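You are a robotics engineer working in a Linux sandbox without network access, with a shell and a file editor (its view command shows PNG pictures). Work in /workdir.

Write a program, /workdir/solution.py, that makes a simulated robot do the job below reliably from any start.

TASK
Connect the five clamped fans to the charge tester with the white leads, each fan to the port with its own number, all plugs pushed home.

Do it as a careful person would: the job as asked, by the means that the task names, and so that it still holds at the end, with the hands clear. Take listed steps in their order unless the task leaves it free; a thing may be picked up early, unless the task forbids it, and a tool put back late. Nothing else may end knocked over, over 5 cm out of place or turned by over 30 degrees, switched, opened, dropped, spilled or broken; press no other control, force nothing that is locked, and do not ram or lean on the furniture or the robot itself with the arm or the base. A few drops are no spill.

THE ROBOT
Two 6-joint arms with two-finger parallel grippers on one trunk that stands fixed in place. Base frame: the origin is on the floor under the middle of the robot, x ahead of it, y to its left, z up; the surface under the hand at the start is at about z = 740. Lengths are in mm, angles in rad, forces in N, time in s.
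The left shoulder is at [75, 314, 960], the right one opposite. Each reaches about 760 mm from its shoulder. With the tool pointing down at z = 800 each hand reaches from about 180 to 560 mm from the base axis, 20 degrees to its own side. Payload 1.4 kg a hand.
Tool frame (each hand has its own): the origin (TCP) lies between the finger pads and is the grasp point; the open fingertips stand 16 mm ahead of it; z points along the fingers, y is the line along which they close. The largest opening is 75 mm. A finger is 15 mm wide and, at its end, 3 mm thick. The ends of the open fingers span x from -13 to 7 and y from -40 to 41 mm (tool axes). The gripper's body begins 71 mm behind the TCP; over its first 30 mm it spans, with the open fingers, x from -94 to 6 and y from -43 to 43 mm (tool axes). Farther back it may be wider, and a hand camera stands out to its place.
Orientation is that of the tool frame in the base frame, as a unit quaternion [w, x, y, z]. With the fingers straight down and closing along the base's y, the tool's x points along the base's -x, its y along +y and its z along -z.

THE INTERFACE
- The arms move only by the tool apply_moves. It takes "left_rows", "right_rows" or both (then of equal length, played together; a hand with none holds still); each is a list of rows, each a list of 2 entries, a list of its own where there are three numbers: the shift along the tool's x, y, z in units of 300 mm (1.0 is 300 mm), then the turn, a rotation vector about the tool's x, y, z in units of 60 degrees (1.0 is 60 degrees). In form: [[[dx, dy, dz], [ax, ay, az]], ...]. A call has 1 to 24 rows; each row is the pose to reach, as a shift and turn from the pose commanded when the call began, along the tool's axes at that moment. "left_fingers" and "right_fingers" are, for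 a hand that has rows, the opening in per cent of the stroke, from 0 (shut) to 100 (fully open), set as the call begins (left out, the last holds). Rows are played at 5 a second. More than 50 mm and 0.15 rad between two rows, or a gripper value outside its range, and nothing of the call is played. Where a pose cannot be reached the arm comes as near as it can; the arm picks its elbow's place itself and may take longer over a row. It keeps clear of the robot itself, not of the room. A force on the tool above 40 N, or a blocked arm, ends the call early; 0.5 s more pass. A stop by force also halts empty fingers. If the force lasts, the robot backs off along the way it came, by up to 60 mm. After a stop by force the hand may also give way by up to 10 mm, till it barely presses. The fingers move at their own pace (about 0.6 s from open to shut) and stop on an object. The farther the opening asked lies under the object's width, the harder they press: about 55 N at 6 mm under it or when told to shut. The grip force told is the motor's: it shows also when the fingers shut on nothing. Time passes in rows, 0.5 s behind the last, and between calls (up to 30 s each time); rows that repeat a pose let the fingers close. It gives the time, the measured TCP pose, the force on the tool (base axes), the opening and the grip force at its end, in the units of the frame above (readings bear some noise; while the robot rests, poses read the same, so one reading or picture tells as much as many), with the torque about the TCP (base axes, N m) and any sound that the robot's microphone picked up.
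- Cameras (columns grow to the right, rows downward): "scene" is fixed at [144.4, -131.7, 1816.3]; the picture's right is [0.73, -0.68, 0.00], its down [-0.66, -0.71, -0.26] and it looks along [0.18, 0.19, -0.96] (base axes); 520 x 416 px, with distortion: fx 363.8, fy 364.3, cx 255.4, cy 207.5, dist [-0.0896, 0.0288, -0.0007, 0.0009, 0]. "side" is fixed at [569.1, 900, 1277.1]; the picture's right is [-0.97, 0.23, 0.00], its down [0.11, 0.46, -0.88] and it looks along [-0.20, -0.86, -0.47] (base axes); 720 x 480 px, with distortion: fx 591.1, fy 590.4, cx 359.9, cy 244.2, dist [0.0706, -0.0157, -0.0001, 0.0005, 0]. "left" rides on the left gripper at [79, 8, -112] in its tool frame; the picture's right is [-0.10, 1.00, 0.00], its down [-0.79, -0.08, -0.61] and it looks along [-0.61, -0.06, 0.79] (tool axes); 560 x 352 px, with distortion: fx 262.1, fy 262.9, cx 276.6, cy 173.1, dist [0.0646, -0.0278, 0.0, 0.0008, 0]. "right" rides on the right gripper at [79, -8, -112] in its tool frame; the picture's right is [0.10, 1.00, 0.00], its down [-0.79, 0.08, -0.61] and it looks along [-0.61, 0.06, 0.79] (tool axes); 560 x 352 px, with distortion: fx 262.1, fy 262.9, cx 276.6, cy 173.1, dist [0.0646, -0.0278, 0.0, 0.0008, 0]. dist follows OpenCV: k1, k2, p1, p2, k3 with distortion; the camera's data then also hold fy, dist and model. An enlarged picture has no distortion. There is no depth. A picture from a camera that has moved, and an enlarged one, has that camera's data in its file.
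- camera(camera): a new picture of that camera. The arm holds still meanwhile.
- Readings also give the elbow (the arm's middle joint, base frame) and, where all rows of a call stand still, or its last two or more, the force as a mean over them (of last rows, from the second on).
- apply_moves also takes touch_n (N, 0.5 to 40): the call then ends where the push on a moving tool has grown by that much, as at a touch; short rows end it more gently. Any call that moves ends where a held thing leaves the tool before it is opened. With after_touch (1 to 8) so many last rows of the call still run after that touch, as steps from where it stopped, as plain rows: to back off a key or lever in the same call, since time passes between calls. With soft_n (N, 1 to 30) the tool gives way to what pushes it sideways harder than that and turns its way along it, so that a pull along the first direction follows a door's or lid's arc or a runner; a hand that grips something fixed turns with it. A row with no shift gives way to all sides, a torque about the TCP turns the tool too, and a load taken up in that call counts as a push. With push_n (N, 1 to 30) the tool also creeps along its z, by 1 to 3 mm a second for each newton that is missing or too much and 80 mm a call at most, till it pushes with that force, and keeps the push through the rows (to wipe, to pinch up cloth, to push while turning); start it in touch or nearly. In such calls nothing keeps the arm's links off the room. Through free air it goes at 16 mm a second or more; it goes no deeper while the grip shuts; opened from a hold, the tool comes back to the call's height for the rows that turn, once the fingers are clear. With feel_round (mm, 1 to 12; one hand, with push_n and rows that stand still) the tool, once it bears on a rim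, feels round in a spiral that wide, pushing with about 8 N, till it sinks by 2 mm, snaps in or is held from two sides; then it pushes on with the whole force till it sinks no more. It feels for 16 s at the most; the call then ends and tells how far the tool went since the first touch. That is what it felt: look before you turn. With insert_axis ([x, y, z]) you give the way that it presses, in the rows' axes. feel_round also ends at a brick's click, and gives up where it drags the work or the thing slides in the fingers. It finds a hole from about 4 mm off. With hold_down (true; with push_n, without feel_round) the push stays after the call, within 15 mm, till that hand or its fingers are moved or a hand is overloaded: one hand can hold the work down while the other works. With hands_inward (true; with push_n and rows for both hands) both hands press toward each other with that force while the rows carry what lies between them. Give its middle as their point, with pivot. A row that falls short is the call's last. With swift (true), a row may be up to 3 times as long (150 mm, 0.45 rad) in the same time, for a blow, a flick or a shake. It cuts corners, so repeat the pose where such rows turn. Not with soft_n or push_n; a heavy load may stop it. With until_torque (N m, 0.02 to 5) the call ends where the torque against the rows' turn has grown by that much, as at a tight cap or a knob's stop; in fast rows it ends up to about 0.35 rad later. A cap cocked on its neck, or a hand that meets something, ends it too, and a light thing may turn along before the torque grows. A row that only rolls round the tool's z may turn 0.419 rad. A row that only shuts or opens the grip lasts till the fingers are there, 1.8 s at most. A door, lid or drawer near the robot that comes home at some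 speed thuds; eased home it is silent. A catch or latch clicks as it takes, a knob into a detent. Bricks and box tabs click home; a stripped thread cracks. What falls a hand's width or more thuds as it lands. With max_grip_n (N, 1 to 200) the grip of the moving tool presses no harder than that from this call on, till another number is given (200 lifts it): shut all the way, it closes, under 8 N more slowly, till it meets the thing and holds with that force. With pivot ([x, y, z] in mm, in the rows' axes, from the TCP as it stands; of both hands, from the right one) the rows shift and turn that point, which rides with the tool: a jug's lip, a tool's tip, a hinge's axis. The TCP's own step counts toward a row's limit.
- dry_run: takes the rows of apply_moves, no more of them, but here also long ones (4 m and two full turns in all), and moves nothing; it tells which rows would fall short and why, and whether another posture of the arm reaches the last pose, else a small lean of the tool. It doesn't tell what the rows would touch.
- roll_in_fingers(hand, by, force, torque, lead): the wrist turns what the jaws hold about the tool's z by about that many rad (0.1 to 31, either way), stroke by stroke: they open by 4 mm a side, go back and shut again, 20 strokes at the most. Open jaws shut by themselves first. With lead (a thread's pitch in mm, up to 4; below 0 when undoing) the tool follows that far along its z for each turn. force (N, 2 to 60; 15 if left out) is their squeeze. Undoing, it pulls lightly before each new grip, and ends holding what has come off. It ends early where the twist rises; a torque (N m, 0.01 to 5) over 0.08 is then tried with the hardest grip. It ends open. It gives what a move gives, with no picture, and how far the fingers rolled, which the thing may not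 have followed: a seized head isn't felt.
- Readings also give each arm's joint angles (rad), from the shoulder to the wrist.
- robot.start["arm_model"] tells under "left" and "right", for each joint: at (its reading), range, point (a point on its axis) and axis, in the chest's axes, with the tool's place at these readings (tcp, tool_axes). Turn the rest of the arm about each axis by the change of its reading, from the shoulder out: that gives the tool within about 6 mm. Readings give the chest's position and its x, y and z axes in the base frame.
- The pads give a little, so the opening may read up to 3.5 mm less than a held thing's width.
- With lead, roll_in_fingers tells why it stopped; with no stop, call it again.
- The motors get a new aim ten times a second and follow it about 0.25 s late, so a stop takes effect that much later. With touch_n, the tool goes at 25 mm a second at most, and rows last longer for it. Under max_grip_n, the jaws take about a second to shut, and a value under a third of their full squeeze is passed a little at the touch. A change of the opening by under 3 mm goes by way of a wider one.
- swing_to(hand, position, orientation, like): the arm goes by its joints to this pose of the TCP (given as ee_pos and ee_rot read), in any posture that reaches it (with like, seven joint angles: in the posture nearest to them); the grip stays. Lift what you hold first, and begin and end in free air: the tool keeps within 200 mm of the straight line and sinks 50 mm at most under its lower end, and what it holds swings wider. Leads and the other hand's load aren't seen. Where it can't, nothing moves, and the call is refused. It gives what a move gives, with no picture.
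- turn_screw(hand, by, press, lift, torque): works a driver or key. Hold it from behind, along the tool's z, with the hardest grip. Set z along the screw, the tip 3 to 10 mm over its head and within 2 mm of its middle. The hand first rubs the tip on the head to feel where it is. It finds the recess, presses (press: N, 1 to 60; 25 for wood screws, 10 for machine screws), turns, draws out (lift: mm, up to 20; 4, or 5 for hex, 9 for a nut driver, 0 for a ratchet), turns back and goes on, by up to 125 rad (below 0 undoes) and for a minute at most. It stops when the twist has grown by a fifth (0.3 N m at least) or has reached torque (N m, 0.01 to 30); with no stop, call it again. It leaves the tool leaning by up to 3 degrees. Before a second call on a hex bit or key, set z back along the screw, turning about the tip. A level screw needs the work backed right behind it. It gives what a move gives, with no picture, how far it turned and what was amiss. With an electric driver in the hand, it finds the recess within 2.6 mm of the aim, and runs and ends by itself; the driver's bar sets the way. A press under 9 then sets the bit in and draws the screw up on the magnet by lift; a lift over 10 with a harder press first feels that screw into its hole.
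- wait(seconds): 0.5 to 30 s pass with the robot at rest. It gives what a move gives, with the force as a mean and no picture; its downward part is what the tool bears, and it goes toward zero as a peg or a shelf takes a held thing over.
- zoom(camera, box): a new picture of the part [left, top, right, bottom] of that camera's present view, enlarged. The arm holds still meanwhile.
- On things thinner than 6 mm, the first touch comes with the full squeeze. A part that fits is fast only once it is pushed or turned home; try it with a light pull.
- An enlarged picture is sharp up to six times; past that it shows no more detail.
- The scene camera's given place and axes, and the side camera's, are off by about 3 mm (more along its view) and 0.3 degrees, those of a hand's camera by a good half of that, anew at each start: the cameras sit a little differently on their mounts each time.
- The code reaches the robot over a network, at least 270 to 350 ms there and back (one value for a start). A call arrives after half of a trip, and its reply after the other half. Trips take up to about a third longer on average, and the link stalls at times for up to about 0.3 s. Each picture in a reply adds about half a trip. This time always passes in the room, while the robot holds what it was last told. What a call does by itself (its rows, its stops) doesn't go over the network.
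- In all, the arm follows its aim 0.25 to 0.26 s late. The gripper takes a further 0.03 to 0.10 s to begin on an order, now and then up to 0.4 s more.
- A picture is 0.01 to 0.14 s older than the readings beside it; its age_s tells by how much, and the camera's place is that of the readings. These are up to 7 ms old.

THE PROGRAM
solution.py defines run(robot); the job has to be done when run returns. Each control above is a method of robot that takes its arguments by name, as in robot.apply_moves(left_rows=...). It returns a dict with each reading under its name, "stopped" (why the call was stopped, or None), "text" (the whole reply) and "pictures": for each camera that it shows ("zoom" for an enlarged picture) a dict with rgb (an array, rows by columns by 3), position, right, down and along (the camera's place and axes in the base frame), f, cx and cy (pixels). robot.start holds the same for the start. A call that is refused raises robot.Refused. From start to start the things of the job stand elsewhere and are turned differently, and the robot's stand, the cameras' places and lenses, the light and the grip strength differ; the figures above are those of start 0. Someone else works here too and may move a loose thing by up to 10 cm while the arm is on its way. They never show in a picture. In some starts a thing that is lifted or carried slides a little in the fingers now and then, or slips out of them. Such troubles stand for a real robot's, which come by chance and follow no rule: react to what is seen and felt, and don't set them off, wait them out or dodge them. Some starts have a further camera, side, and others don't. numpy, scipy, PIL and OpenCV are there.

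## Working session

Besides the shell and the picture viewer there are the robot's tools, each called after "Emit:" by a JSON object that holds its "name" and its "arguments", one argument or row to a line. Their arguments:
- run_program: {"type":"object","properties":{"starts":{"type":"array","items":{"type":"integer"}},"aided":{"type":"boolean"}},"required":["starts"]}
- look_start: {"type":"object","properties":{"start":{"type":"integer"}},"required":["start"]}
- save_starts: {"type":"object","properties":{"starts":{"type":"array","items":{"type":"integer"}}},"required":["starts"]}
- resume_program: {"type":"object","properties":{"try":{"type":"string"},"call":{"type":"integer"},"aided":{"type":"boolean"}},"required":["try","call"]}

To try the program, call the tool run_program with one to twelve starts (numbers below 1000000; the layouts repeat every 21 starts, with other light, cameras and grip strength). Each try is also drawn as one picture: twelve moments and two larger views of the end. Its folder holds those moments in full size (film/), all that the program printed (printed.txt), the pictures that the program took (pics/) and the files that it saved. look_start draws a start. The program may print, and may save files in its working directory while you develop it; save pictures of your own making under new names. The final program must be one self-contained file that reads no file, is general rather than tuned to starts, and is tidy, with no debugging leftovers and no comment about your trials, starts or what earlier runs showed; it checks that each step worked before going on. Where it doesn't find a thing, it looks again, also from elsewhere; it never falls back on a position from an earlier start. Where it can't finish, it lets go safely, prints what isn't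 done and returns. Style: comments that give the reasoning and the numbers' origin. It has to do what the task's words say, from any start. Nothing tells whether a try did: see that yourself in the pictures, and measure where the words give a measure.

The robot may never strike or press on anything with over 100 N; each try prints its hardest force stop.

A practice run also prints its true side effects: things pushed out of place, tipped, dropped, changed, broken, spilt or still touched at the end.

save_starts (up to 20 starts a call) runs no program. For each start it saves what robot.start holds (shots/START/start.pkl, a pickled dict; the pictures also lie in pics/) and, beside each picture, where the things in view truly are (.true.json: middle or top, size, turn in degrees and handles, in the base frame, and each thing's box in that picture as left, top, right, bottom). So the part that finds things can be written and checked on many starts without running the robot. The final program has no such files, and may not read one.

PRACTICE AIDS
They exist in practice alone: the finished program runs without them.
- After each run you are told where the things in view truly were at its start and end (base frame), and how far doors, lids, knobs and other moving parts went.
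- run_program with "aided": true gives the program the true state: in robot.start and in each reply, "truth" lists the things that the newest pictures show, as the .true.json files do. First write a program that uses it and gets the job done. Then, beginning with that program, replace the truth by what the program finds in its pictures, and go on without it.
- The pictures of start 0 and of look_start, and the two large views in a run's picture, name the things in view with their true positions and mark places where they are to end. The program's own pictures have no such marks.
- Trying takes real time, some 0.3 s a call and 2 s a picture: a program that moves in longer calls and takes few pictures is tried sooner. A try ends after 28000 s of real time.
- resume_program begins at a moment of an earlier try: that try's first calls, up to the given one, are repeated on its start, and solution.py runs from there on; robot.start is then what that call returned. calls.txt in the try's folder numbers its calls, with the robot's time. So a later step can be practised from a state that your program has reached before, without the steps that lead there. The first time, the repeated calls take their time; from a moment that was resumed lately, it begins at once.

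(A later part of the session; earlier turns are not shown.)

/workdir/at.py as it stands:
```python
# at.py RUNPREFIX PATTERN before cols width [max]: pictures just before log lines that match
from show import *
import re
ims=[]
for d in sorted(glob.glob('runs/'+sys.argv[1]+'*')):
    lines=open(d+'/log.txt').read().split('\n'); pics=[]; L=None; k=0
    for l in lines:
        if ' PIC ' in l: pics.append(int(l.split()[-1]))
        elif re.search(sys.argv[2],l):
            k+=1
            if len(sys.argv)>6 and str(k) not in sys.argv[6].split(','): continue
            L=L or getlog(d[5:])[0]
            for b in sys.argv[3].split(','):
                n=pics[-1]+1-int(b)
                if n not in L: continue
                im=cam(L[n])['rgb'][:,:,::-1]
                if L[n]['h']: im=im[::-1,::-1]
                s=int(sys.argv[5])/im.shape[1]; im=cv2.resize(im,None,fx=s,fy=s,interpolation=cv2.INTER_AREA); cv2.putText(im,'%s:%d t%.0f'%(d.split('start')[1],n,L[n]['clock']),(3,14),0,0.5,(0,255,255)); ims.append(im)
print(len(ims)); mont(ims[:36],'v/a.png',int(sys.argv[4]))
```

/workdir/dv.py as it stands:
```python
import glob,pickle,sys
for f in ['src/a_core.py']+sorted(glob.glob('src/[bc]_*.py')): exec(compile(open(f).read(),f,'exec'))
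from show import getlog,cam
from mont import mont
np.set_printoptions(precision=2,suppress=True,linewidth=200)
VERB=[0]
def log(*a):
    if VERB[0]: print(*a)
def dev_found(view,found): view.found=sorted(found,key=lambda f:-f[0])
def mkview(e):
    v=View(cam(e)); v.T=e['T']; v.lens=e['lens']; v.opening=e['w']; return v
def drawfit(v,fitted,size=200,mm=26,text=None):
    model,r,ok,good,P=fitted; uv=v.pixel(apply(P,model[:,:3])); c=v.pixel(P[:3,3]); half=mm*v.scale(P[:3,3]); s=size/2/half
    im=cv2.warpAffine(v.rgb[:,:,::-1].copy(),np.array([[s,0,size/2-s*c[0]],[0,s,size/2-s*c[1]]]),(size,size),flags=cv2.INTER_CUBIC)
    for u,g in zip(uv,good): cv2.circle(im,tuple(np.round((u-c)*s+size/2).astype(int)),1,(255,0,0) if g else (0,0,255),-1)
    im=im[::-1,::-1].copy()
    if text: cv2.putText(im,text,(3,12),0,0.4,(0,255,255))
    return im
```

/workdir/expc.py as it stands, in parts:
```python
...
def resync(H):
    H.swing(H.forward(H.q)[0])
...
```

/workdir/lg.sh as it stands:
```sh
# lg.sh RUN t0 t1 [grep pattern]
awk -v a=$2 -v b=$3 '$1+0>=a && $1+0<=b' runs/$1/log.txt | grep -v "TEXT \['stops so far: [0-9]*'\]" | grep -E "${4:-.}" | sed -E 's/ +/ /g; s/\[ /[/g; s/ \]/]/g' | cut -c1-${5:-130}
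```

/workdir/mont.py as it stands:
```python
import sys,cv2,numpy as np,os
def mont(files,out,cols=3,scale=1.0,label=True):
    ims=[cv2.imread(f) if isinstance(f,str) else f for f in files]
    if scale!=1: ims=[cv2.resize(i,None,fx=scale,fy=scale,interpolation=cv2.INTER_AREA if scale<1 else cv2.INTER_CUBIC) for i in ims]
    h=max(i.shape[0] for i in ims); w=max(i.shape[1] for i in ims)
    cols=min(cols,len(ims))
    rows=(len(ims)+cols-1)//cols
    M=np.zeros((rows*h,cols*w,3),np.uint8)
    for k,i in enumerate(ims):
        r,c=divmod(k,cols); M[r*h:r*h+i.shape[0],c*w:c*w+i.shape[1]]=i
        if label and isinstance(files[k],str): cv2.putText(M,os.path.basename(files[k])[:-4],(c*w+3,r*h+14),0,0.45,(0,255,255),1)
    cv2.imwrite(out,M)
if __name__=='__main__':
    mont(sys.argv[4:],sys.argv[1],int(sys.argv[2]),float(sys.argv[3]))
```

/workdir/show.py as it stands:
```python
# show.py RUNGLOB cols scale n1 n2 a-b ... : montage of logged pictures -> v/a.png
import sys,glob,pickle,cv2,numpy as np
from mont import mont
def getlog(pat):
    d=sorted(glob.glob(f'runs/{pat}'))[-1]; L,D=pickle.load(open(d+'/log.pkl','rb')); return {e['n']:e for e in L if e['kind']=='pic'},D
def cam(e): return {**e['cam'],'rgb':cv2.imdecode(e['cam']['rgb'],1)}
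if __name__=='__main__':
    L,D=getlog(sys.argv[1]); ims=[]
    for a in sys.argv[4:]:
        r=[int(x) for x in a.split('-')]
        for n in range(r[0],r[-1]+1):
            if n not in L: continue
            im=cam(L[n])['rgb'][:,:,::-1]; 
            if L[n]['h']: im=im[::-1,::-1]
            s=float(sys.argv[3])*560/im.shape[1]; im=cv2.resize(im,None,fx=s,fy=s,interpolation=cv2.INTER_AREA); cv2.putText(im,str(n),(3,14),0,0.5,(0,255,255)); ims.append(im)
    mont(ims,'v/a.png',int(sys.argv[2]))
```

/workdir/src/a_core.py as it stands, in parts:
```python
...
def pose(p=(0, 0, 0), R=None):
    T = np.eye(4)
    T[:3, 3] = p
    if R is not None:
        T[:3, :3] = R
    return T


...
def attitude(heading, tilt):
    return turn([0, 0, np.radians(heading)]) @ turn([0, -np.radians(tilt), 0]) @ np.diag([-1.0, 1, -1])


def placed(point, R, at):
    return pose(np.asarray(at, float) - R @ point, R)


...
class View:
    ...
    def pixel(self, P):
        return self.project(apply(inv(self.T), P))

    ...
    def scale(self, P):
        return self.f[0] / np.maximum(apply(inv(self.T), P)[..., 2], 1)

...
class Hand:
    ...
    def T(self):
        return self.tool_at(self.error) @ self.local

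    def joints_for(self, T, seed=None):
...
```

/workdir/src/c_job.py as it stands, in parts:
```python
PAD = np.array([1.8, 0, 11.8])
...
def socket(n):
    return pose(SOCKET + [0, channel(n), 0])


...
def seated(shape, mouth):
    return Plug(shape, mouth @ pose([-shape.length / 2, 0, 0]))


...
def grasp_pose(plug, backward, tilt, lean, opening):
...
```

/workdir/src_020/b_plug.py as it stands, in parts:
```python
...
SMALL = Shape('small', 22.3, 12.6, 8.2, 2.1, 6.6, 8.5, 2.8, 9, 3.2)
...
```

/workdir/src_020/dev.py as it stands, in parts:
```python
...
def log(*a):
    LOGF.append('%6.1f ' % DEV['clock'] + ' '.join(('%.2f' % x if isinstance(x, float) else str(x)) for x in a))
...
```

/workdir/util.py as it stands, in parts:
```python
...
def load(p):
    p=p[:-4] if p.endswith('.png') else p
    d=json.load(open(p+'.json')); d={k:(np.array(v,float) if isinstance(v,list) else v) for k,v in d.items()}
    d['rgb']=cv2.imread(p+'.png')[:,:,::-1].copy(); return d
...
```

View /workdir/v/a.png

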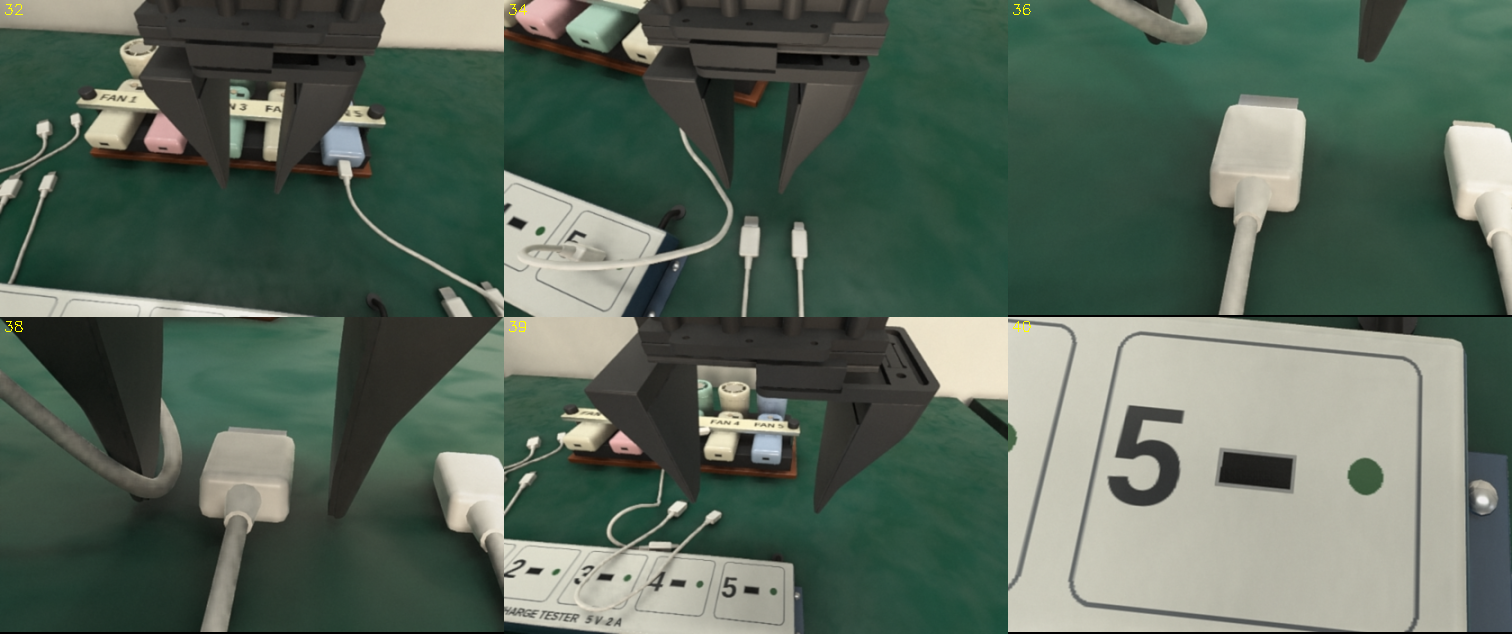

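```bash
cd /workdir; sh lg.sh 022_start10 232 265 ' go |TEXT|take|grip' 200 | head -12; echo; sh lg.sh 022_start14 1020 1066 ' go |TEXT|take|grip|===' 190; echo;  sh lg.sh 022_start20 1090 1128 ' go |TEXT|take|grip|===' 190
```

```text
 235.8 go r [-29.3 -280.8 45.] err [-0.4 0.4 -0.8] [0.2 -0. 0.] F [0.5 1. 0.3] w 28.60 
 238.2 go r [-29.3 -280.8 10.] err [-0.7 1. -0.9] [0.2 0.1 -0.] F [-0.9 -0.8 1.3] w 28.60 
 238.2 take small(-22.1 -282.8 -29.5|h-31 p-1 r-0|1.00) (False, 34, 1, 28.6)
 241.1 go r [-28.1 -279.1 -6.6] err [-0.7 0.3 -0.7] [0.1 -0. -0.1] F [-0.5 0.7 1.3] w 28.60 
 243.5 go r [-28.1 -279.1 -18.] err [-1. 0.5 0.3] [-0.1 0.1 0.2] F [-1.5 2.2 5.9] w 28.60 
 245.6 gripped 11.30
 247.2 TEXT ["right hand out of reach, approached as far as the arm can: row 4 (row 4: the arm would meet the robot's body; short by 10.0 mm and 0.052 rad)"]
 249.3 go r [-32.3 -281.6 17.8] err [-0.1 0.8 0.1] [0.1 0.1 0.3] F [0.3 1.6 -1.1] w 11.30 
 250.5 TEXT ["right hand out of reach, approached as far as the arm can: row 1 (row 1: the arm would meet the robot's body; short by 12.0 mm and 0.052 rad)"]
 252.1 go r [-32.4 -280.8 17.9] err [-0.1 -0.2 -0.2] [-0. 0.1 -0.] F [1.4 0. -1.5] w 11.30 
 254.7 TEXT ["right hand out of reach, approached as far as the arm can: row 1 (row 1: the arm would meet the robot's body; short by 14.0 mm and 0.052 rad)"]
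 256.2 go r [-32.5 -281.1 17.9] err [-0. -0. -0.1] [-0. 0. 0.] F [1.4 1.5 -1.] w 28.30 

1021.4 go l [187.2 284.3 59.2] err [-4. 4.1 -10.6] [0.1 1.6 0.9] F [1.4 -0.1 -0.7] w 30.00 
1021.4 take small(202.9 279.8 -27.9|h-24 p-0 r1|1.00) (False, 34, 1, 28.6)
1028.2 TEXT ['stopped in row 12 (left hand): the arm was blocked (hand on something outside); the commanded pose is now the measured one']
1030.5 go l [175. 286.9 34.] err [6.4 -0.9 4.6] [-0.2 -1.3 0.] F [-1.3 -0.6 -0.7] w 28.90 
1034.5 go l [183.2 285.7 100.2] err [10.6 -1.8 13.2] [-0.4 -2.6 -0.] F [0. -0.7 -0.8] w 32.80 
1034.5 === fan_end 1
1038.2 go l [89. 165. 115.6] err [11. -1.2 10.7] [-0.6 -2.7 -0.] F [-3.8 2.8 -1.3] w 30.00 
1042.0 go l [84. 190. 115.6] err [11.4 -2.9 8.6] [-0.8 -3.2 -0.] F [3.4 -2. 1.1] w 30.00 
1046.5 go l [107.3 370. 116.4] err [9.4 -0.3 9.7] [-0. -2.8 -0.2] F [-4.6 0.1 -0.4] w 30.00 
1052.5 go l [-9.5 320. 116.] err [13.6 -1.7 1.9] [-0.5 -3.2 0.] F [3.1 -0.1 0.6] w 30.00 
1057.0 TEXT ['left hand out of reach, approached as far as the arm can: row 9 (row 9: joint 4 at its end (1 is at the shoulder); short by 10.0 mm and 0.0 rad)']
1059.2 go l [189.8 284.4 78.3] err [4.6 -1.1 -14.4] [-0.1 -0.3 -0.1] F [2.4 -0.6 0.5] w 30.00 
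1063.6 go l [194.4 283.1 121.6] err [6.7 -6.3 4.9] [-1.4 -6.4 3.3] F [1.3 0.4 -0.5] w 33.90 miss 18
1063.6 === fan_end 1
1065.7 go l [201.1 276.7 136.5] err [3.2 -1. 10.6] [-0.6 -2.8 -0.] F [0. 0.4 -0.8] w 33.90 miss 2

1091.7 go r [103.6 -4.9 18.2] err [1.3 -0.7 1.9] [0.2 -0.4 -0.1] F [2.9 1.1 -0.8] w 29.00 
1091.7 take small(105.7 -1.5 -22.5|h29 p-33 r1|1.00) (False, 10, 1, 28.6)
1094.7 go r [104.1 -2.6 1.5] err [-1.7 0.9 -5.5] [-0.1 0.1 0.3] F [-3.2 -1.9 -0.2] w 29.00 
1097.2 go r [102.4 -1.8 -12.1] err [-4.2 -1. -6.5] [-0.6 0.8 0.2] F [3.5 2.1 4.8] w 29.00 
1099.8 TEXT ['stopped in row 7 (right hand): the force on the tool passed its limit at 40 N (the readings are from after the stop); the commanded pose is now the measured one']
1101.9 go r [100.4 -1.7 -18.4] err [-1.9 -0.9 -0.3] [-0.2 0.4 -0.] F [-3.4 -0.7 0.5] w 29.00 
1106.0 go r [97.6 -3.1 41.6] err [-2.8 -1.5 3.1] [0.1 -0.1 0.] F [0.5 -0.3 -0.1] w 33.00 miss 2
1106.0 === fan_end 3
1111.3 go r [-148.5 -353.5 204.5] err [-0.1 -0.8 6.3] [-0.6 1. -0.2] F [-0.1 -0.4 -0.6] w 74.60 
1116.0 go l [-10. 90. 160.] err [3.7 -1.8 4.6] [-4.9 -5.8 0.8] F [-2.2 2.5 -0.6] w 74.80 miss 20
1120.0 TEXT ["left hand out of reach, approached as far as the arm can: row 5 (row 5: the arm can't take that pose from this posture; short by 12.0 mm and 0.052 rad)"]
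1122.2 go l [13. 49.5 145.6] err [-1.3 0.5 -13.1] [1. 1.1 -0.5] F [-1.2 0.5 0.3] w 74.80 
1126.3 go l [11.7 50. 192.5] err [-2.3 -0.3 -2.9] [-4.2 -4.7 -0.2] F [2.1 -0.8 0.7] w 74.80 miss 17
1126.3 === fan_end 3
```

```bash
cd /workdir
sh lg.sh 022_start14 985 1022 ' go |TEXT|===' 120 | tail -7; sh lg.sh 022_start20 415 443 ' go |PIC|learn ' 150 | cut -c1-110
cat > t10.py <<'E'
from dv import *
class R: pass
L,D=getlog('022_start20')
print([(e['n'],e['q'][2:4].round(2).tolist(),e['cam']['age_s']) for e in L.values() if e['h']=='left'][:5])
r=R(); r.start=pickle.load(open('shots/0/start.pkl','rb'))
for x in (346,396,446):
  for y in (-80,-30,0,60,140,210):
    h=Hand(r,'left',pose([-x,-y,-775.5]))
    def el(T):
        q,m=h.joints_for(T); return '%.1f'%q[2] if m<1 else ' - '
    print(x,y,'fan',*[el(grasp_pose(seated(SMALL,socket(3)),False,t,0,12)[0]) for t in (20,26,32,38,44,50)],'port',*[el(pose([0,0,40],attitude(0,t))) for t in (-10,0,10,20)],'zone',*[el(placed(PAD,attitude(0,t),[105,0,-25])) for t in (0,10,20,30)])
E
python3 t10.py; python3 at.py 022_start14 'TROUBLE stopped' 3,2,1,0 4 470
```

```text
1000.9 go l [1.4 69.4 26.] err [-0.4 0.2 0.3] [0.1 0.1 -0.] F [-1. 0.8 4.3] w 14.80 
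1005.3 go l [1.1 69.4 86.] err [0.2 0.6 -1.5] [0.4 0. 0.1] F [-0.2 0.2 -1.5] w 28.10 
1008.2 go l [8. 70. 130.] err [2.3 -1.9 -0.7] [-0.4 -0.1 0.1] F [2.1 -2.1 0.4] w 74.90 
1008.2 === fan_end 1
1013.0 go l [89. 165. 115.6] err [-0.4 0.7 1.2] [-0.1 0.3 -0.] F [-4. 1.2 -1.4] w 30.00 
1016.5 go l [84. 190. 115.6] err [1.5 -1.1 -1.9] [-0.2 -0.3 -0.2] F [3.9 -2.3 0.9] w 30.00 
1021.4 go l [187.2 284.3 59.2] err [-4. 4.1 -10.6] [0.1 1.6 0.9] F [1.4 -0.1 -0.7] w 30.00 
 415.7 go r [71. -124.2 109.6] err [25.1 5.5 -2.8] [1.2 -5.7 0.] F [-3.9 -0.9 -1.3] w 34.40 
 420.1 go r [-148.5 -353.5 204.5] err [-1.2 0.4 2.4] [-0.1 0. -0.2] F [1.5 -0.6 0.5] w 74.40 
 425.0 go l [-10. 90. 160.] err [-1.9 -1.3 1.7] [-4.5 -5.4 0.5] F [-1.7 0.9 0.] w 75.00 miss 20
 425.0 PIC 70
 425.0 learn left 362 465 24.82 [5.5 4.7 1.6] [-0.2 -0.3 3.4] chi 2.01
 430.4 go l [10. 10. 120.] err [0.8 -0.5 1.5] [-8.6 -9.5 0.2] F [-0.9 0.8 0.5] w 75.00 miss 33
 430.4 PIC 71
 430.4 learn left 254 289 2.62 [-0.6 -3.7 -2.4] [0.1 -0.2 0.1] chi 7.70
 433.9 go l [-20. 170. 110.] err [-2.1 3.5 -1.7] [0.7 0.6 0.1] F [0.8 -1.8 0.8] w 75.00 
 433.9 PIC 72
 433.9 learn left 187 225 2.41 [-0.5 0.1 0.2] [-0.3 -0.3 -0.4] chi 4.99
 438.5 go l [-10. 60. 110.] err [-1. -0.2 1.8] [-0.1 0.1 0.] F [-3.5 3.6 -0.8] w 75.00 
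 438.5 PIC 73
 438.5 learn left 288 340 1.79 [1.6 -1.4 -2.2] [-0.1 -0.1 -0.2] chi 7.40
 442.4 go l [-52. 85. 105.] err [-1.2 2.4 -0.7] [0.6 0.1 0.] F [2.5 -1.7 0.2] w 75.00 
 442.4 PIC 74
 442.4 learn left 160 309 1.52 [0.1 0.2 0.9] [0.2 0. -0.1] chi 2.77
 442.4 PIC 75
[(70, [0.56, 1.49], 0.035), (71, [0.25, 1.35], 0.038), (72, [1.09, 1.25], 0.051), (73, [0.79, 1.29], 0.026), (74, [0.96, 1.3], 0.035)]
346 -80 fan  -   -  0.7 0.9 1.1 1.3 port  -  0.8 1.1 1.3 zone  -   -  0.8 1.1
346 -30 fan 0.5 0.9 1.1 1.3 1.4 1.5 port 1.0 1.2 1.4 1.6 zone  -  0.8 1.2 1.4
346 0 fan 0.8 1.1 1.3 1.4 1.6 1.7 port 1.1 1.4 1.6 1.7 zone 0.5 1.0 1.3 1.6
346 60 fan 1.2 1.4 1.5 1.7 1.8 1.9 port 1.4 1.6 1.8 2.0 zone 1.0 1.3 1.6 1.8
346 140 fan 1.4 1.6 1.7 1.9 2.0 2.1 port 1.7 1.8 2.0 2.2 zone 1.3 1.6 1.8 2.0
346 210 fan 1.6 1.7 1.9 2.0 2.1 2.2 port 1.8 2.0 2.2 2.3 zone 1.4 1.7 1.9 2.1
396 -80 fan  -   -   -   -  0.8 1.0 port  -   -  0.8 1.1 zone  -   -   -  0.8
396 -30 fan  -   -  0.6 0.9 1.1 1.3 port  -  0.8 1.2 1.4 zone  -   -  0.8 1.2
396 0 fan  -  0.5 0.9 1.1 1.3 1.4 port 0.7 1.1 1.3 1.5 zone  -  0.3 1.0 1.3
396 60 fan 0.7 1.0 1.2 1.4 1.5 1.7 port 1.1 1.3 1.6 1.8 zone  -  0.9 1.3 1.6
396 140 fan 1.1 1.3 1.5 1.6 1.8 1.9 port 1.4 1.6 1.8 2.0 zone 0.8 1.2 1.5 1.8
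396 210 fan 1.2 1.4 1.6 1.7 1.9 2.0 port 1.5 1.7 1.9 2.1 zone 1.0 1.4 1.7 1.9
446 -80 fan  -   -   -   -   -  0.3 port  -   -   -  0.7 zone  -   -   -   - 
446 -30 fan  -   -   -   -  0.7 1.0 port  -   -  0.8 1.1 zone  -   -   -  0.7
446 0 fan  -   -   -  0.6 0.9 1.1 port  -  0.5 1.0 1.3 zone  -   -   -  1.0
446 60 fan  -   -  0.7 1.0 1.2 1.4 port  -  1.0 1.3 1.5 zone  -   -  0.9 1.3
446 140 fan  -  0.8 1.1 1.3 1.5 1.6 port 0.9 1.3 1.5 1.8 zone  -  0.7 1.2 1.5
446 210 fan 0.7 1.0 1.3 1.4 1.6 1.7 port 1.1 1.4 1.7 1.9 zone  -  1.0 1.4 1.6
4
```

View /workdir/v/a.png

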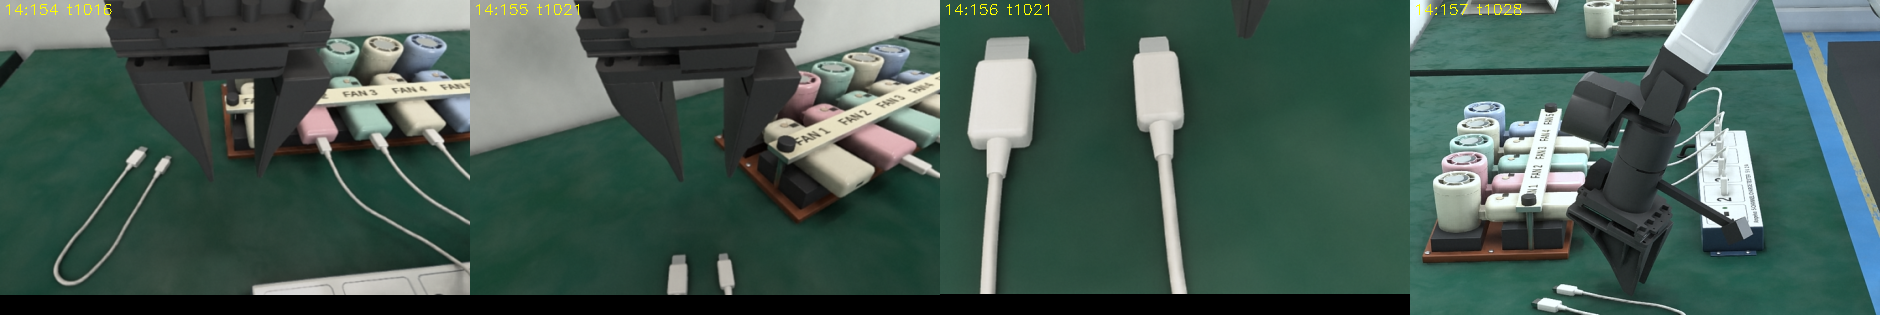

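```bash
cd /workdir; cat > ex.py <<'E'
import glob,re,sys,numpy as np
S=[];G=[]
for d in sorted(glob.glob('runs/'+sys.argv[1]+'*')):
    for l in open(d+'/log.txt'):
        if ' examine ' in l: w=l.split(); cur=(d.split('start')[1],w[0],w[2],w[3][0]+w[4][0]); k='port'
        if ' PIC ' in l: pic=int(l.split()[-1])
        if ' seat ' in l:
            k='sock'; v=np.array(re.search(r'\[(.*?)\]',l).group(1).split(),float); sc=float(re.search(r'\|([0-9.]+)\)',l).group(1)); S.append([*v,sc])
            if abs(v[0])>1.2 or sc<0.75: print('seat',*cur,pic,v,sc)
        if ' gapes ' in l:
            a,b=map(float,l.split()[2:]); G.append((k,a))
            if a<0.72: print(k,*cur,pic,round(a,2),round(b,2))
print(len(S),np.percentile(S,[5,50,95],axis=0).T.round(2).tolist())
E
python3 ex.py 022; python3 - <<'E'
from show import *
ims=[]
for r,ns in (('022_start20',(70,74)),('022_start18',None)):
    L,D=getlog(r)
    for n in ns or [e['n'] for e in L.values() if e['tag']=='exam' and e['clock']>1200][:4]:
        im=cam(L[n])['rgb'][::-1,::-1,::-1]; im=cv2.resize(im,(470,295),interpolation=cv2.INTER_AREA); cv2.putText(im,r[-2:]+':%d'%n,(3,14),0,0.5,(0,255,255)); ims.append(im)
mont(ims[:4],'v/a.png',4)
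E
```

```text
seat 0 120.7 5 TF 24 [1.5 0.3 0.1] 1.0
seat 0 236.9 5 TT 43 [1.3 0.2 0. ] 1.0
seat 0 621.9 3 TT 101 [ 1.4  0.5 -0. ] 1.0
seat 0 787.3 2 TT 126 [1.6 0.2 0. ] 1.0
seat 0 951.1 1 TT 151 [1.7 0.1 0.1] 1.0
seat 0 954.3 1 TT 154 [1.7 0.1 0. ] 1.0
seat 0 958.6 2 TT 157 [1.5 0.2 0. ] 1.0
seat 0 963.0 3 TT 160 [1.5 0.4 0. ] 1.0
seat 0 973.8 4 TT 163 [1.6 0.1 0.1] 1.0
seat 10 203.2 5 TT 33 [1.3 0.6 0. ] 1.0
seat 10 1107.5 1 TT 123 [1.4 0.3 0.1] 1.0
seat 10 1110.5 1 TT 126 [1.7 0.8 0.1] 1.0
seat 10 1141.5 5 TT 135 [1.6 0.8 0. ] 1.0
seat 13 370.7 5 TT 55 [1.7 0.4 0.1] 1.0
seat 13 509.0 4 TF 76 [1.6 0.4 0.1] 1.0
seat 13 533.6 4 TF 82 [1.4 0.6 0.1] 1.0
seat 13 706.6 4 TT 101 [1.3 0.6 0.1] 1.0
seat 13 1409.9 3 TT 212 [1.3 0.5 0.1] 1.0
seat 13 1608.4 2 TT 243 [1.5 0.2 0.1] 1.0
seat 13 1720.9 2 TT 261 [1.5 0.3 0.1] 1.0
seat 13 1725.4 3 TT 264 [-4.6  0.5 -0. ] 0.07
sock 13 1725.4 3 TT 264 0.08 0.08
seat 13 1736.4 4 TT 267 [1.3 0.6 0. ] 1.0
seat 13 1740.9 5 TT 270 [1.5 0.5 0.1] 1.0
seat 14 211.8 5 TT 34 [1.3 0.3 0.1] 1.0
seat 14 606.8 3 TT 96 [1.5 0.5 0.1] 1.0
seat 14 1008.2 2 TT 152 [1.4 0.6 0.1] 1.0
seat 14 1471.5 1 TT 220 [1.5 0.7 0.1] 1.0
seat 14 1474.8 1 TT 223 [1.6 0.7 0.1] 1.0
seat 14 1498.6 5 TT 235 [1.3 0.4 0. ] 1.0
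seat 16 200.1 5 TT 31 [1.3 0.4 0.1] 1.0
seat 16 378.1 4 TT 58 [1.3 0.2 0.1] 1.0
seat 16 568.3 3 TT 88 [1.7 0.5 0.1] 1.0
seat 16 737.4 2 TT 113 [1.4 0.6 0.1] 1.0
seat 16 905.5 1 TT 137 [1.6 0.4 0.1] 1.0
seat 16 909.0 1 TT 140 [1.6 0.6 0.1] 1.0
seat 16 913.2 2 TT 143 [1.5 0.5 0.1] 1.0
seat 16 917.5 3 TT 146 [1.5 0.6 0.1] 1.0
seat 16 928.3 4 TT 149 [1.3 0.2 0.1] 1.0
seat 17 759.1 2 TT 116 [1.4 0.3 0.1] 1.0
seat 17 954.5 1 TT 148 [1.3 0.2 0.1] 1.0
seat 18 196.1 5 TT 30 [1.4 0.2 0.1] 1.0
seat 18 379.7 4 TT 58 [1.6 0.2 0. ] 1.0
seat 18 595.4 3 TT 95 [1.3 0.2 0.1] 1.0
seat 18 720.8 2 TF 113 [-1.8  0.3  0. ] 0.93
seat 18 751.8 2 TF 120 [-1.8  0.5  0. ] 0.96
seat 18 1241.9 1 TT 181 [-2.   1.1  0.2] 0.99
sock 18 1241.9 1 TT 181 0.67 0.43
seat 18 1245.6 1 TT 184 [-1.9  1.   0.2] 0.98
seat 18 1265.4 4 TT 193 [1.7 0.1 0. ] 1.0
seat 18 1269.8 5 TT 196 [1.5 0.2 0.1] 1.0
seat 19 193.2 5 TT 31 [1.5 0.6 0.1] 1.0
port 19 260.4 5 TT 40 0.15 0.16
seat 19 260.4 5 TT 41 [-5.1 -0.1  0. ] 0.09
sock 19 260.4 5 TT 41 0.08 0.09
seat 20 212.6 5 TT 35 [1.3 0.1 0.1] 1.0
seat 8 399.5 4 TT 60 [1.3 0.1 0.1] 1.0
109 [[-1.12, 1.2, 1.66], [0.1, 0.3, 0.76], [0.0, 0.1, 0.1], [0.99, 1.0, 1.0]]
```

View /workdir/v/a.png

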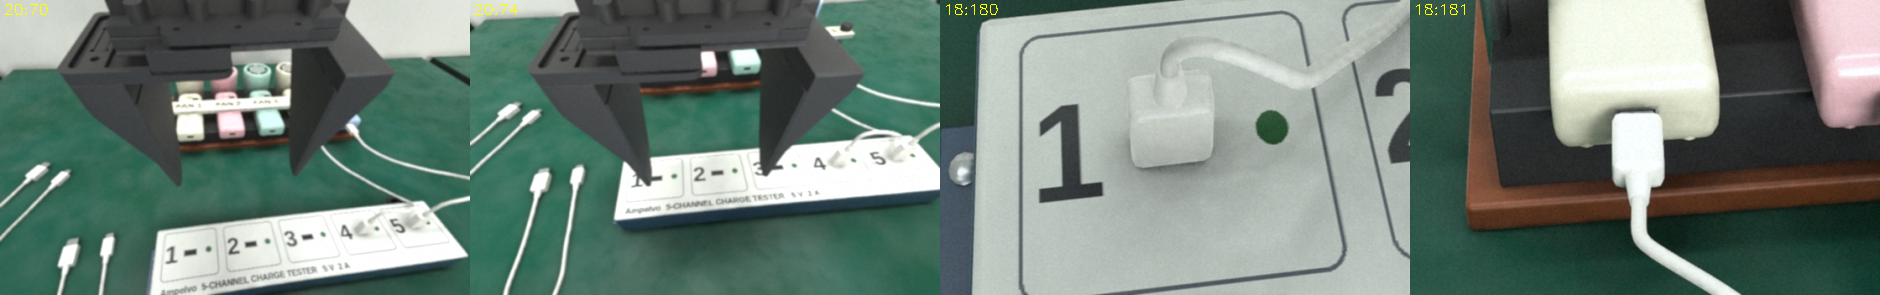

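```bash
cd /workdir; sed -i 's/abs(v\[0\])>1.2 or/abs(v[0]-1.2*(sys.argv[1]=="022"))>0.9 or/' ex.py; sh lg.sh 022_start18 674 688 ' go |push|TEXT' 110; sh lg.sh 022_start18 1075 1087 ' go |push|TEXT' 110;  python3 ps.py 022; grep -h -A2 "heard: snap" runs/022_*/log.txt | grep push | tr -d '[]' | awk '{printf "%d:%.1f ",$3,$4}'
```

```text
 676.8 go l [158.8 70. 28.4] err [0. 1.6 2.7] [0.4 -0. 0.] F [-10.2 2.2 2.4] w 11.40 
 676.8 push 9 [6.8 1.7 2.7]
 680.9 TEXT ['heard: snap']
 680.9 go l [160.8 70. 28.4] err [1.3 1.7 2.7] [0.2 -0. 0.3] F [-10.6 3.1 2.8] w 11.40 
 680.9 push 13 [10.1 1.9 2.7]
 682.6 go l [162.1 71.7 31.1] err [-0.6 0.4 -0.4] [0. 0.3 -0.] F [-5.8 2.8 0.8] w 11.40 
 687.0 go l [163.8 70.3 91.9] err [3.7 -0.8 6.2] [-0.5 -0.7 0.1] F [2.1 -3. 0.1] w 28.20 
1076.5 go l [160.5 140.1 29.5] err [-1.6 1.2 1.2] [0.2 0.3 0.1] F [-8.6 2.1 1.9] w 11.10 
1076.5 push 9 [5.7 1.3 1.]
1080.4 TEXT ['heard: snap']
1080.4 go l [160.9 140.1 29.5] err [1.5 1.2 0.7] [-0.1 -0.2 0.3] F [-9.3 1.8 2.5] w 11.10 
1080.4 push 13 [9.2 1.3 0.8]
1082.1 go l [162.3 141.3 30.2] err [0.2 0.2 -0.2] [-0.1 0.1 0.] F [-2.8 0.7 3.6] w 11.10 
1086.6 go l [162.7 141.3 90.1] err [-0.1 1.4 -1.3] [0.2 0.2 -0.1] F [0.2 0.1 -1.4] w 28.20 
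F 54 / 58 line-ups 1.6 snap at {13: 49, 16: 4, 19: 1}
 ok lined [-3.   0.1 -0.6] [0.8 1.  0.7]
 ok push 0 [2.7 0.2 0.3] [0.8 0.8 0.7] [ 0.9 -1.3 -1.7] [5.5 2.3 2.2]
 ok push 1 [4.1 0.3 0.7] [0.9 0.9 0.7] [ 2.7 -1.7 -1. ] [7.7 2.1 2.6]
 ok push 2 [5.1 0.3 0.6] [1.3 1.1 0.7] [ 2.6 -2.6 -1. ] [10.5  3.5  2.7]
  FAIL 13 3 1274.0 [-4.5  0.8  0.1] [0.7 3.1 1.1] [0.7, 2.2, 2.0]
  FAIL 8 3 495.1 [-3.3  1.1 -1.7] [ 1.   2.6 -0.4] [1.0, 1.7, 1.5]
  FAIL 8 3 521.5 [-2.8  0.  -1.6] [ 1.4  2.1 -0.4] [1.4, 2.6, 2.5, 2.0, 2.1, 2.4, 2.5]
  FAIL 8 3 563.8 [-2.1  1.  -0.4] [ 1.7  0.2 -2. ] [1.7, 2.7, 2.6, 2.8, 3.1, 2.8, 3.3]
P 51 / 51 line-ups 1.7 snap at {6: 1, 9: 2, 13: 48}
 ok lined [-1.7  0.2  0.7] [1.5 0.9 0.8]
 ok push 0 [3.6 0.  0.7] [1.2 0.5 0.5] [ 1.  -1.1 -0.7] [8.5 1.  1.7]
 ok push 1 [5.2 0.  0.8] [1.2 0.5 0.6] [ 3.  -1.  -0.2] [10.1  1.1  2.2]
 ok push 2 [6.1 0.  0.9] [1.2 0.5 0.6] [ 3.6 -0.7 -0.7] [10.3  1.3  2. ]
13:8.4 13:10.8 13:8.8 13:11.6 19:8.4 9:9.6 13:9.0 13:11.3 13:9.0 13:12.2 13:7.2 13:10.3 13:8.1 13:10.0 13:7.3 13:9.4 13:6.9 13:8.8 13:8.6 13:8.4 13:9.2 13:11.0 16:9.5 13:10.9 13:7.9 13:7.7 13:9.7 13:8.0 13:8.3 13:11.6 13:7.9 13:10.3 13:9.2 13:10.2 13:7.7 13:10.3 13:7.8 13:10.9 13:14.4 13:10.7 13:9.9 13:8.8 16:10.3 13:10.6 13:8.9 13:9.9 13:8.2 13:10.8 13:9.4 13:9.2 13:9.3 13:11.3 13:9.8 13:11.4 13:8.9 13:9.5 13:9.4 13:9.8 13:8.9 9:15.2 13:8.8 13:10.8 16:10.3 13:11.6 13:8.1 13:9.5 13:8.0 13:10.2 13:8.5 13:11.2 13:8.1 13:10.1 13:9.0 13:14.9 13:8.5 13:10.9 13:8.7 13:11.5 13:12.2 6:13.9 13:10.1 13:8.1 13:11.7 13:9.2 13:10.8 13:8.9 13:10.9 13:6.6 13:9.3 13:7.6 13:11.0 13:7.5 13:10.0 13:8.7 13:9.0 13:8.9 13:10.4 16:9.0 13:10.0 13:8.2 13:8.6 13:9.8 13:10.6 13:8.1 13:7.9 
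```

```bash
cd /workdir; sh lg.sh 022_start13 121 170 'take|miss|follow' 100; sh lg.sh 022_start13 740 1125 'take|miss|TROUB' 100 | awk 'NR<9||/TROUB/||NR%2==0'; sh lg.sh 022_start18 690 752 'take|miss|follow|TROUB' 100;  sh lg.sh 022_start18 914 1135 'take|gripped' 100;  python3 at.py 022_start1 'TROUBLE (the fingers|something|the wide plug is no l)' 1 5 376 1,2,3,4,6,8
```

```text
 130.2 take wide(125.9 -132.5 -29.5|h-37 p-5 r-0|1.00) (False, 28, 1, 32.2)
 138.6 follow wide(128.1 -130.2 -28.9|h-39 p-3 r0|1.00)
 138.6 take wide(128.1 -130.2 -28.9|h-39 p-3 r0|1.00) (False, 28, 1, 27.2)
 141.8 follow wide(141.9 -128.4 -29.8|h-39 p0 r0|1.00)
 145.6 follow wide(155.3 -127.4 -30.9|h-42 p-3 r1|0.88)
 145.6 miss -10.53 [-15.1 -1.4 5.7]
 149.5 follow wide(157.8 -125.7 -28.8|h-45 p-2 r-0|0.90)
 149.5 miss -6.38 [-10.9 -2.1 4.5]
 153.1 follow wide(159.1 -126.2 -27.6|h-46 p-1 r-2|0.95)
 153.1 miss -5.50 [-10.2 -2.3 3.8]
 156.4 follow wide(161.0 -125.7 -28.5|h-46 p0 r-0|1.00)
 156.4 miss -7.52 [-11.9 -1.1 5.3]
 159.6 follow wide(162.2 -125.6 -28.7|h-46 p1 r-1|1.00)
 159.6 miss -7.85 [-12.1 -0.7 5.1]
 749.4 take small(212.2 205.7 -30.3|h1 p1 r0|1.00) (False, 34, 1, 19.6)
 757.9 take small(211.2 206.3 -30.6|h1 p-0 r0|1.00) (False, 34, 1, 19.6)
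 763.6 miss -1.59 [-1.6 -2.2 8.4]
 766.5 miss -1.41 [-1.4 -2.2 8.2]
 769.4 miss -1.58 [-1.5 -2.2 8.1]
 772.3 miss -1.80 [-1.8 -2. 7.5]
 775.2 miss -2.87 [-2.9 -1.3 4.3]
 775.2 TROUBLE the fingers do not get down beside the small plug
 805.2 take wide(210.6 248.0 -31.0|h3 p0 r0|1.00) (False, 34, 1, 32.2)
 863.2 take small(101.2 -7.2 -26.3|h-17 p-24 r-0|1.00) (False, 34, 1, 28.6)
 877.1 miss -2.44 [-2.2 3. -0.6]
 883.4 miss 4.92 [5.4 -1.3 0.3]
 936.6 take small(101.3 5.1 -25.6|h27 p-27 r1|1.00) (True, 2, 1, 28.6)
 957.0 miss 0.51 [1.9 -0. 2.]
 962.7 miss -3.00 [-5.2 -3.3 -4.9]
1040.6 TROUBLE the fingers cannot get at the small plug
1065.7 TROUBLE the fingers cannot get at the small plug
1110.7 take wide(156.9 23.7 -27.9|h32 p1 r0|1.00) (False, 34, 1, 32.2)
1117.5 TROUBLE something is in the way of the hand
 696.1 take wide(133.0 91.1 -24.4|h-18 p-24 r-3|0.88) (False, 28, 1, 32.2)
 706.8 follow wide(129.1 98.1 -29.0|h-19 p-11 r-0|1.00)
 706.8 take wide(129.1 98.1 -29.0|h-19 p-11 r-0|1.00) (False, 28, 1, 32.2)
 710.7 TROUBLE something is in the way of the hand
 730.4 take wide(137.3 95.4 -24.7|h-20 p-14 r-1|0.90) (False, 28, 1, 32.2)
 740.4 follow wide(135.0 97.1 -29.7|h-20 p-14 r0|0.45)
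 740.4 TROUBLE the wide plug is no longer under the hand
 929.5 take small(69.3 219.9 -27.3|h109 p0 r-89|1.00) (True, 34, 1, 28.6)
 938.8 take small(68.3 219.7 -31.6|h109 p1 r-89|1.00) (True, 34, 1, 28.6)
 947.3 gripped 6.90
1009.7 take small(116.7 154.8 -30.1|h71 p0 r-4|1.00) (False, 34, 1, 28.6)
1018.3 take small(113.3 153.8 -30.5|h71 p-0 r-6|1.00) (False, 34, 1, 28.6)
1028.8 gripped 11.10
1095.5 take wide(117.9 161.2 -29.1|h97 p-0 r1|1.00) (True, 28, 1, 32.2)
1104.6 take wide(117.8 159.9 -32.8|h97 p4 r1|0.89) (True, 28, 1, 32.2)
1116.3 gripped 14.70
10
```

View /workdir/v/a.png

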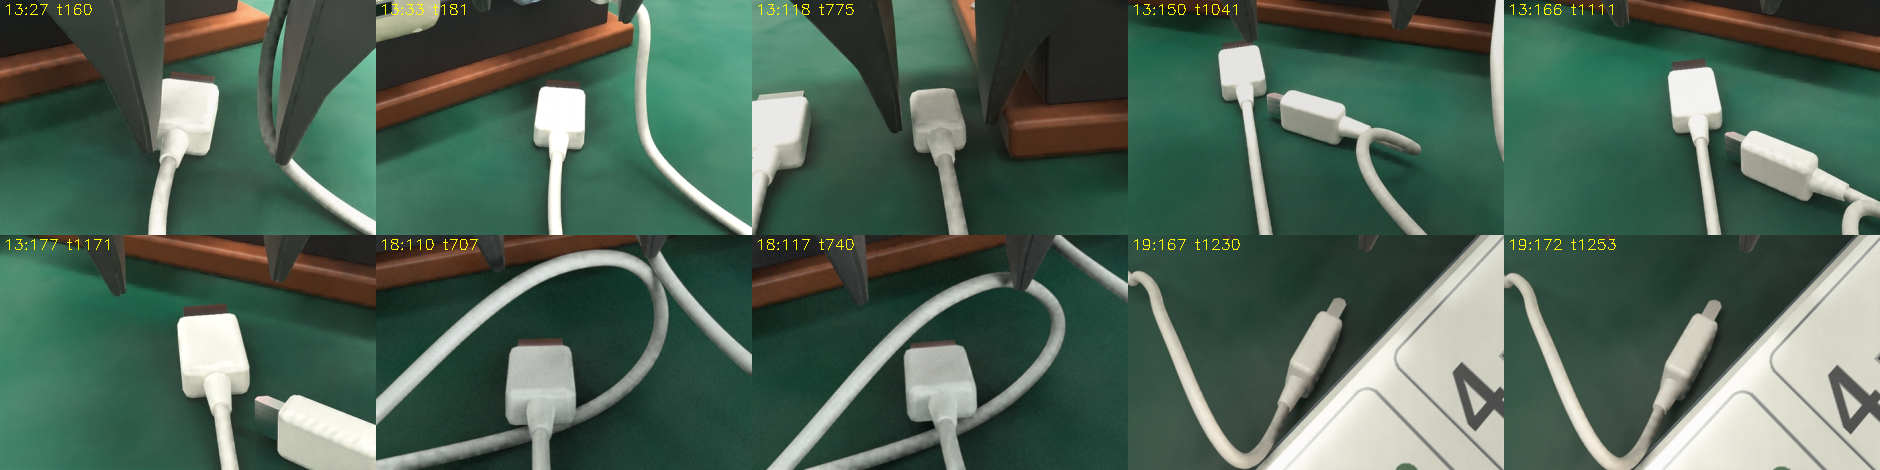

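```bash
cd /workdir; grep -E " 24[5-9]\.[0-9] s" runs/022_start10/calls.txt | tr '\n' ';'; cat > solution.py <<'E'
import numpy as np
def run(robot):
    s=robot.start
    for d in ([0,0,0],[0,0,5],[20,0,5],[50,0,20]):
        try:
            r=robot.swing_to(hand='right',position=(np.array(s['right_ee_pos'])+d).tolist(),orientation=s['right_ee_rot'],like=s['right_joint angles'])
            print(d,r['clock'],r['stopped'],(np.array(r['right_ee_pos'])-s['right_ee_pos']).round(1),r['right_width'])
        except robot.Refused as e: print(d,'refused',e)
E
cat > t11.py <<'E'
from dv import *
L,D=getlog('022_start13'); ims=[]
for n in (112,114,118):
    v=mkview(L[n]); im=v.rgb[:,:,::-1].copy()
    for y in (186,190,194):
        uv=v.pixel(np.array([[194,150,-26],[194,y,-26],[260,y,-26]])); cv2.polylines(im,[np.int32(uv*16)],False,(0,255,255),1,cv2.LINE_AA,4)
    c=v.pixel(np.array([200,188,-26])); s=5/v.scale(np.array([200,188,-26]))
    ims.append(cv2.warpAffine(im,np.array([[s,0,200-s*c[0]],[0,s,150-s*c[1]]]),(400,300))[::-1,::-1])
mont(ims,'v/a.png',3)
E
python3 t11.py
```

```text
118 245.6 s apply_moves;119 247.2 s apply_moves;120 247.5 s zoom;121 249.3 s apply_moves;
```

View /workdir/v/a.png

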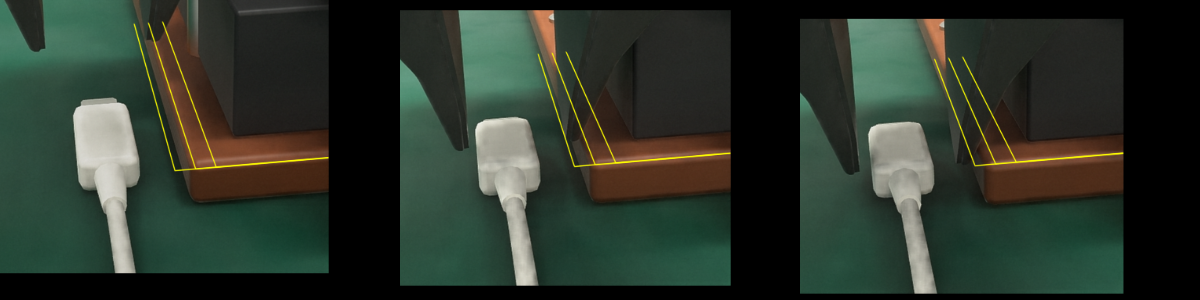

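Emit:
{"name": "resume_program", "arguments": {
  "try": "022_start10",
  "call": 119
}}

```text
start 10: the program ran to its end; ended at 252 s after 4 calls; force stops 0; side effects: usb lead c is still touched; picture: runs/023_start10/film.png
truly, at the start (base frame, mm): charging lead middle [259.0, 510.0, 742.0]; wide plug middle [351.0, 499.0, 744.0], turned -110.0 degrees; small plug middle [337.0, 459.0, 744.0], turned -110.0 degrees; charging lead middle [487.0, 235.0, 742.0]; wide plug middle [562.0, 290.0, 744.0], turned -67.0 degrees; small plug middle [579.0, 251.0, 744.0], turned -67.0 degrees; charging lead middle [403.0, 185.0, 742.0]; wide plug middle [461.0, 171.0, 744.0], turned -73.0 degrees; small plug middle [473.0, 131.0, 744.0], turned -73.0 degrees; charging lead middle [257.0, -197.0, 742.0]; wide plug middle [346.0, -226.0, 744.0], turned -121.0 degrees; small plug middle [324.0, -262.0, 744.0], turned -121.0 degrees; charging lead middle [517.0, -307.0, 742.0]; wide plug middle [581.0, -240.0, 744.0], turned -57.0 degrees; small plug middle [604.0, -275.0, 744.0], turned -57.0 degrees
truly, at the end (base frame, mm): charging lead middle [259.0, 510.0, 742.0]; wide plug middle [351.0, 499.0, 744.0], turned -110.0 degrees; small plug middle [337.0, 459.0, 744.0], turned -110.0 degrees; charging lead middle [487.0, 235.0, 742.0]; wide plug middle [562.0, 290.0, 744.0], turned -67.0 degrees; small plug middle [579.0, 251.0, 744.0], turned -67.0 degrees; charging lead middle [403.0, 185.0, 742.0]; wide plug middle [461.0, 171.0, 744.0], turned -73.0 degrees; small plug middle [473.0, 131.0, 744.0], turned -73.0 degrees; charging lead middle [277.0, -220.0, 774.0]; wide plug middle [346.0, -226.0, 744.0], turned -121.0 degrees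; small plug middle [373.0, -261.0, 803.0], turned -118.0 degrees; charging lead middle [394.0, -158.0, 808.0]; wide plug middle [346.0, -120.0, 786.0], turned -89.0 degrees; small plug middle [513.0, -120.0, 790.0], turned -90.0 degrees
[0, 0, 0] 248.2 None [-0.4  0.1 -0.5] 11.3
[0, 0, 5] 249.2 None [-2.4 -1.   0.4] 11.3
[20, 0, 5] 250.3 None [16.9 -0.6  5.4] 11.3
[50, 0, 20] 251.4 None [55.3  1.9 25.2] 11.3
```

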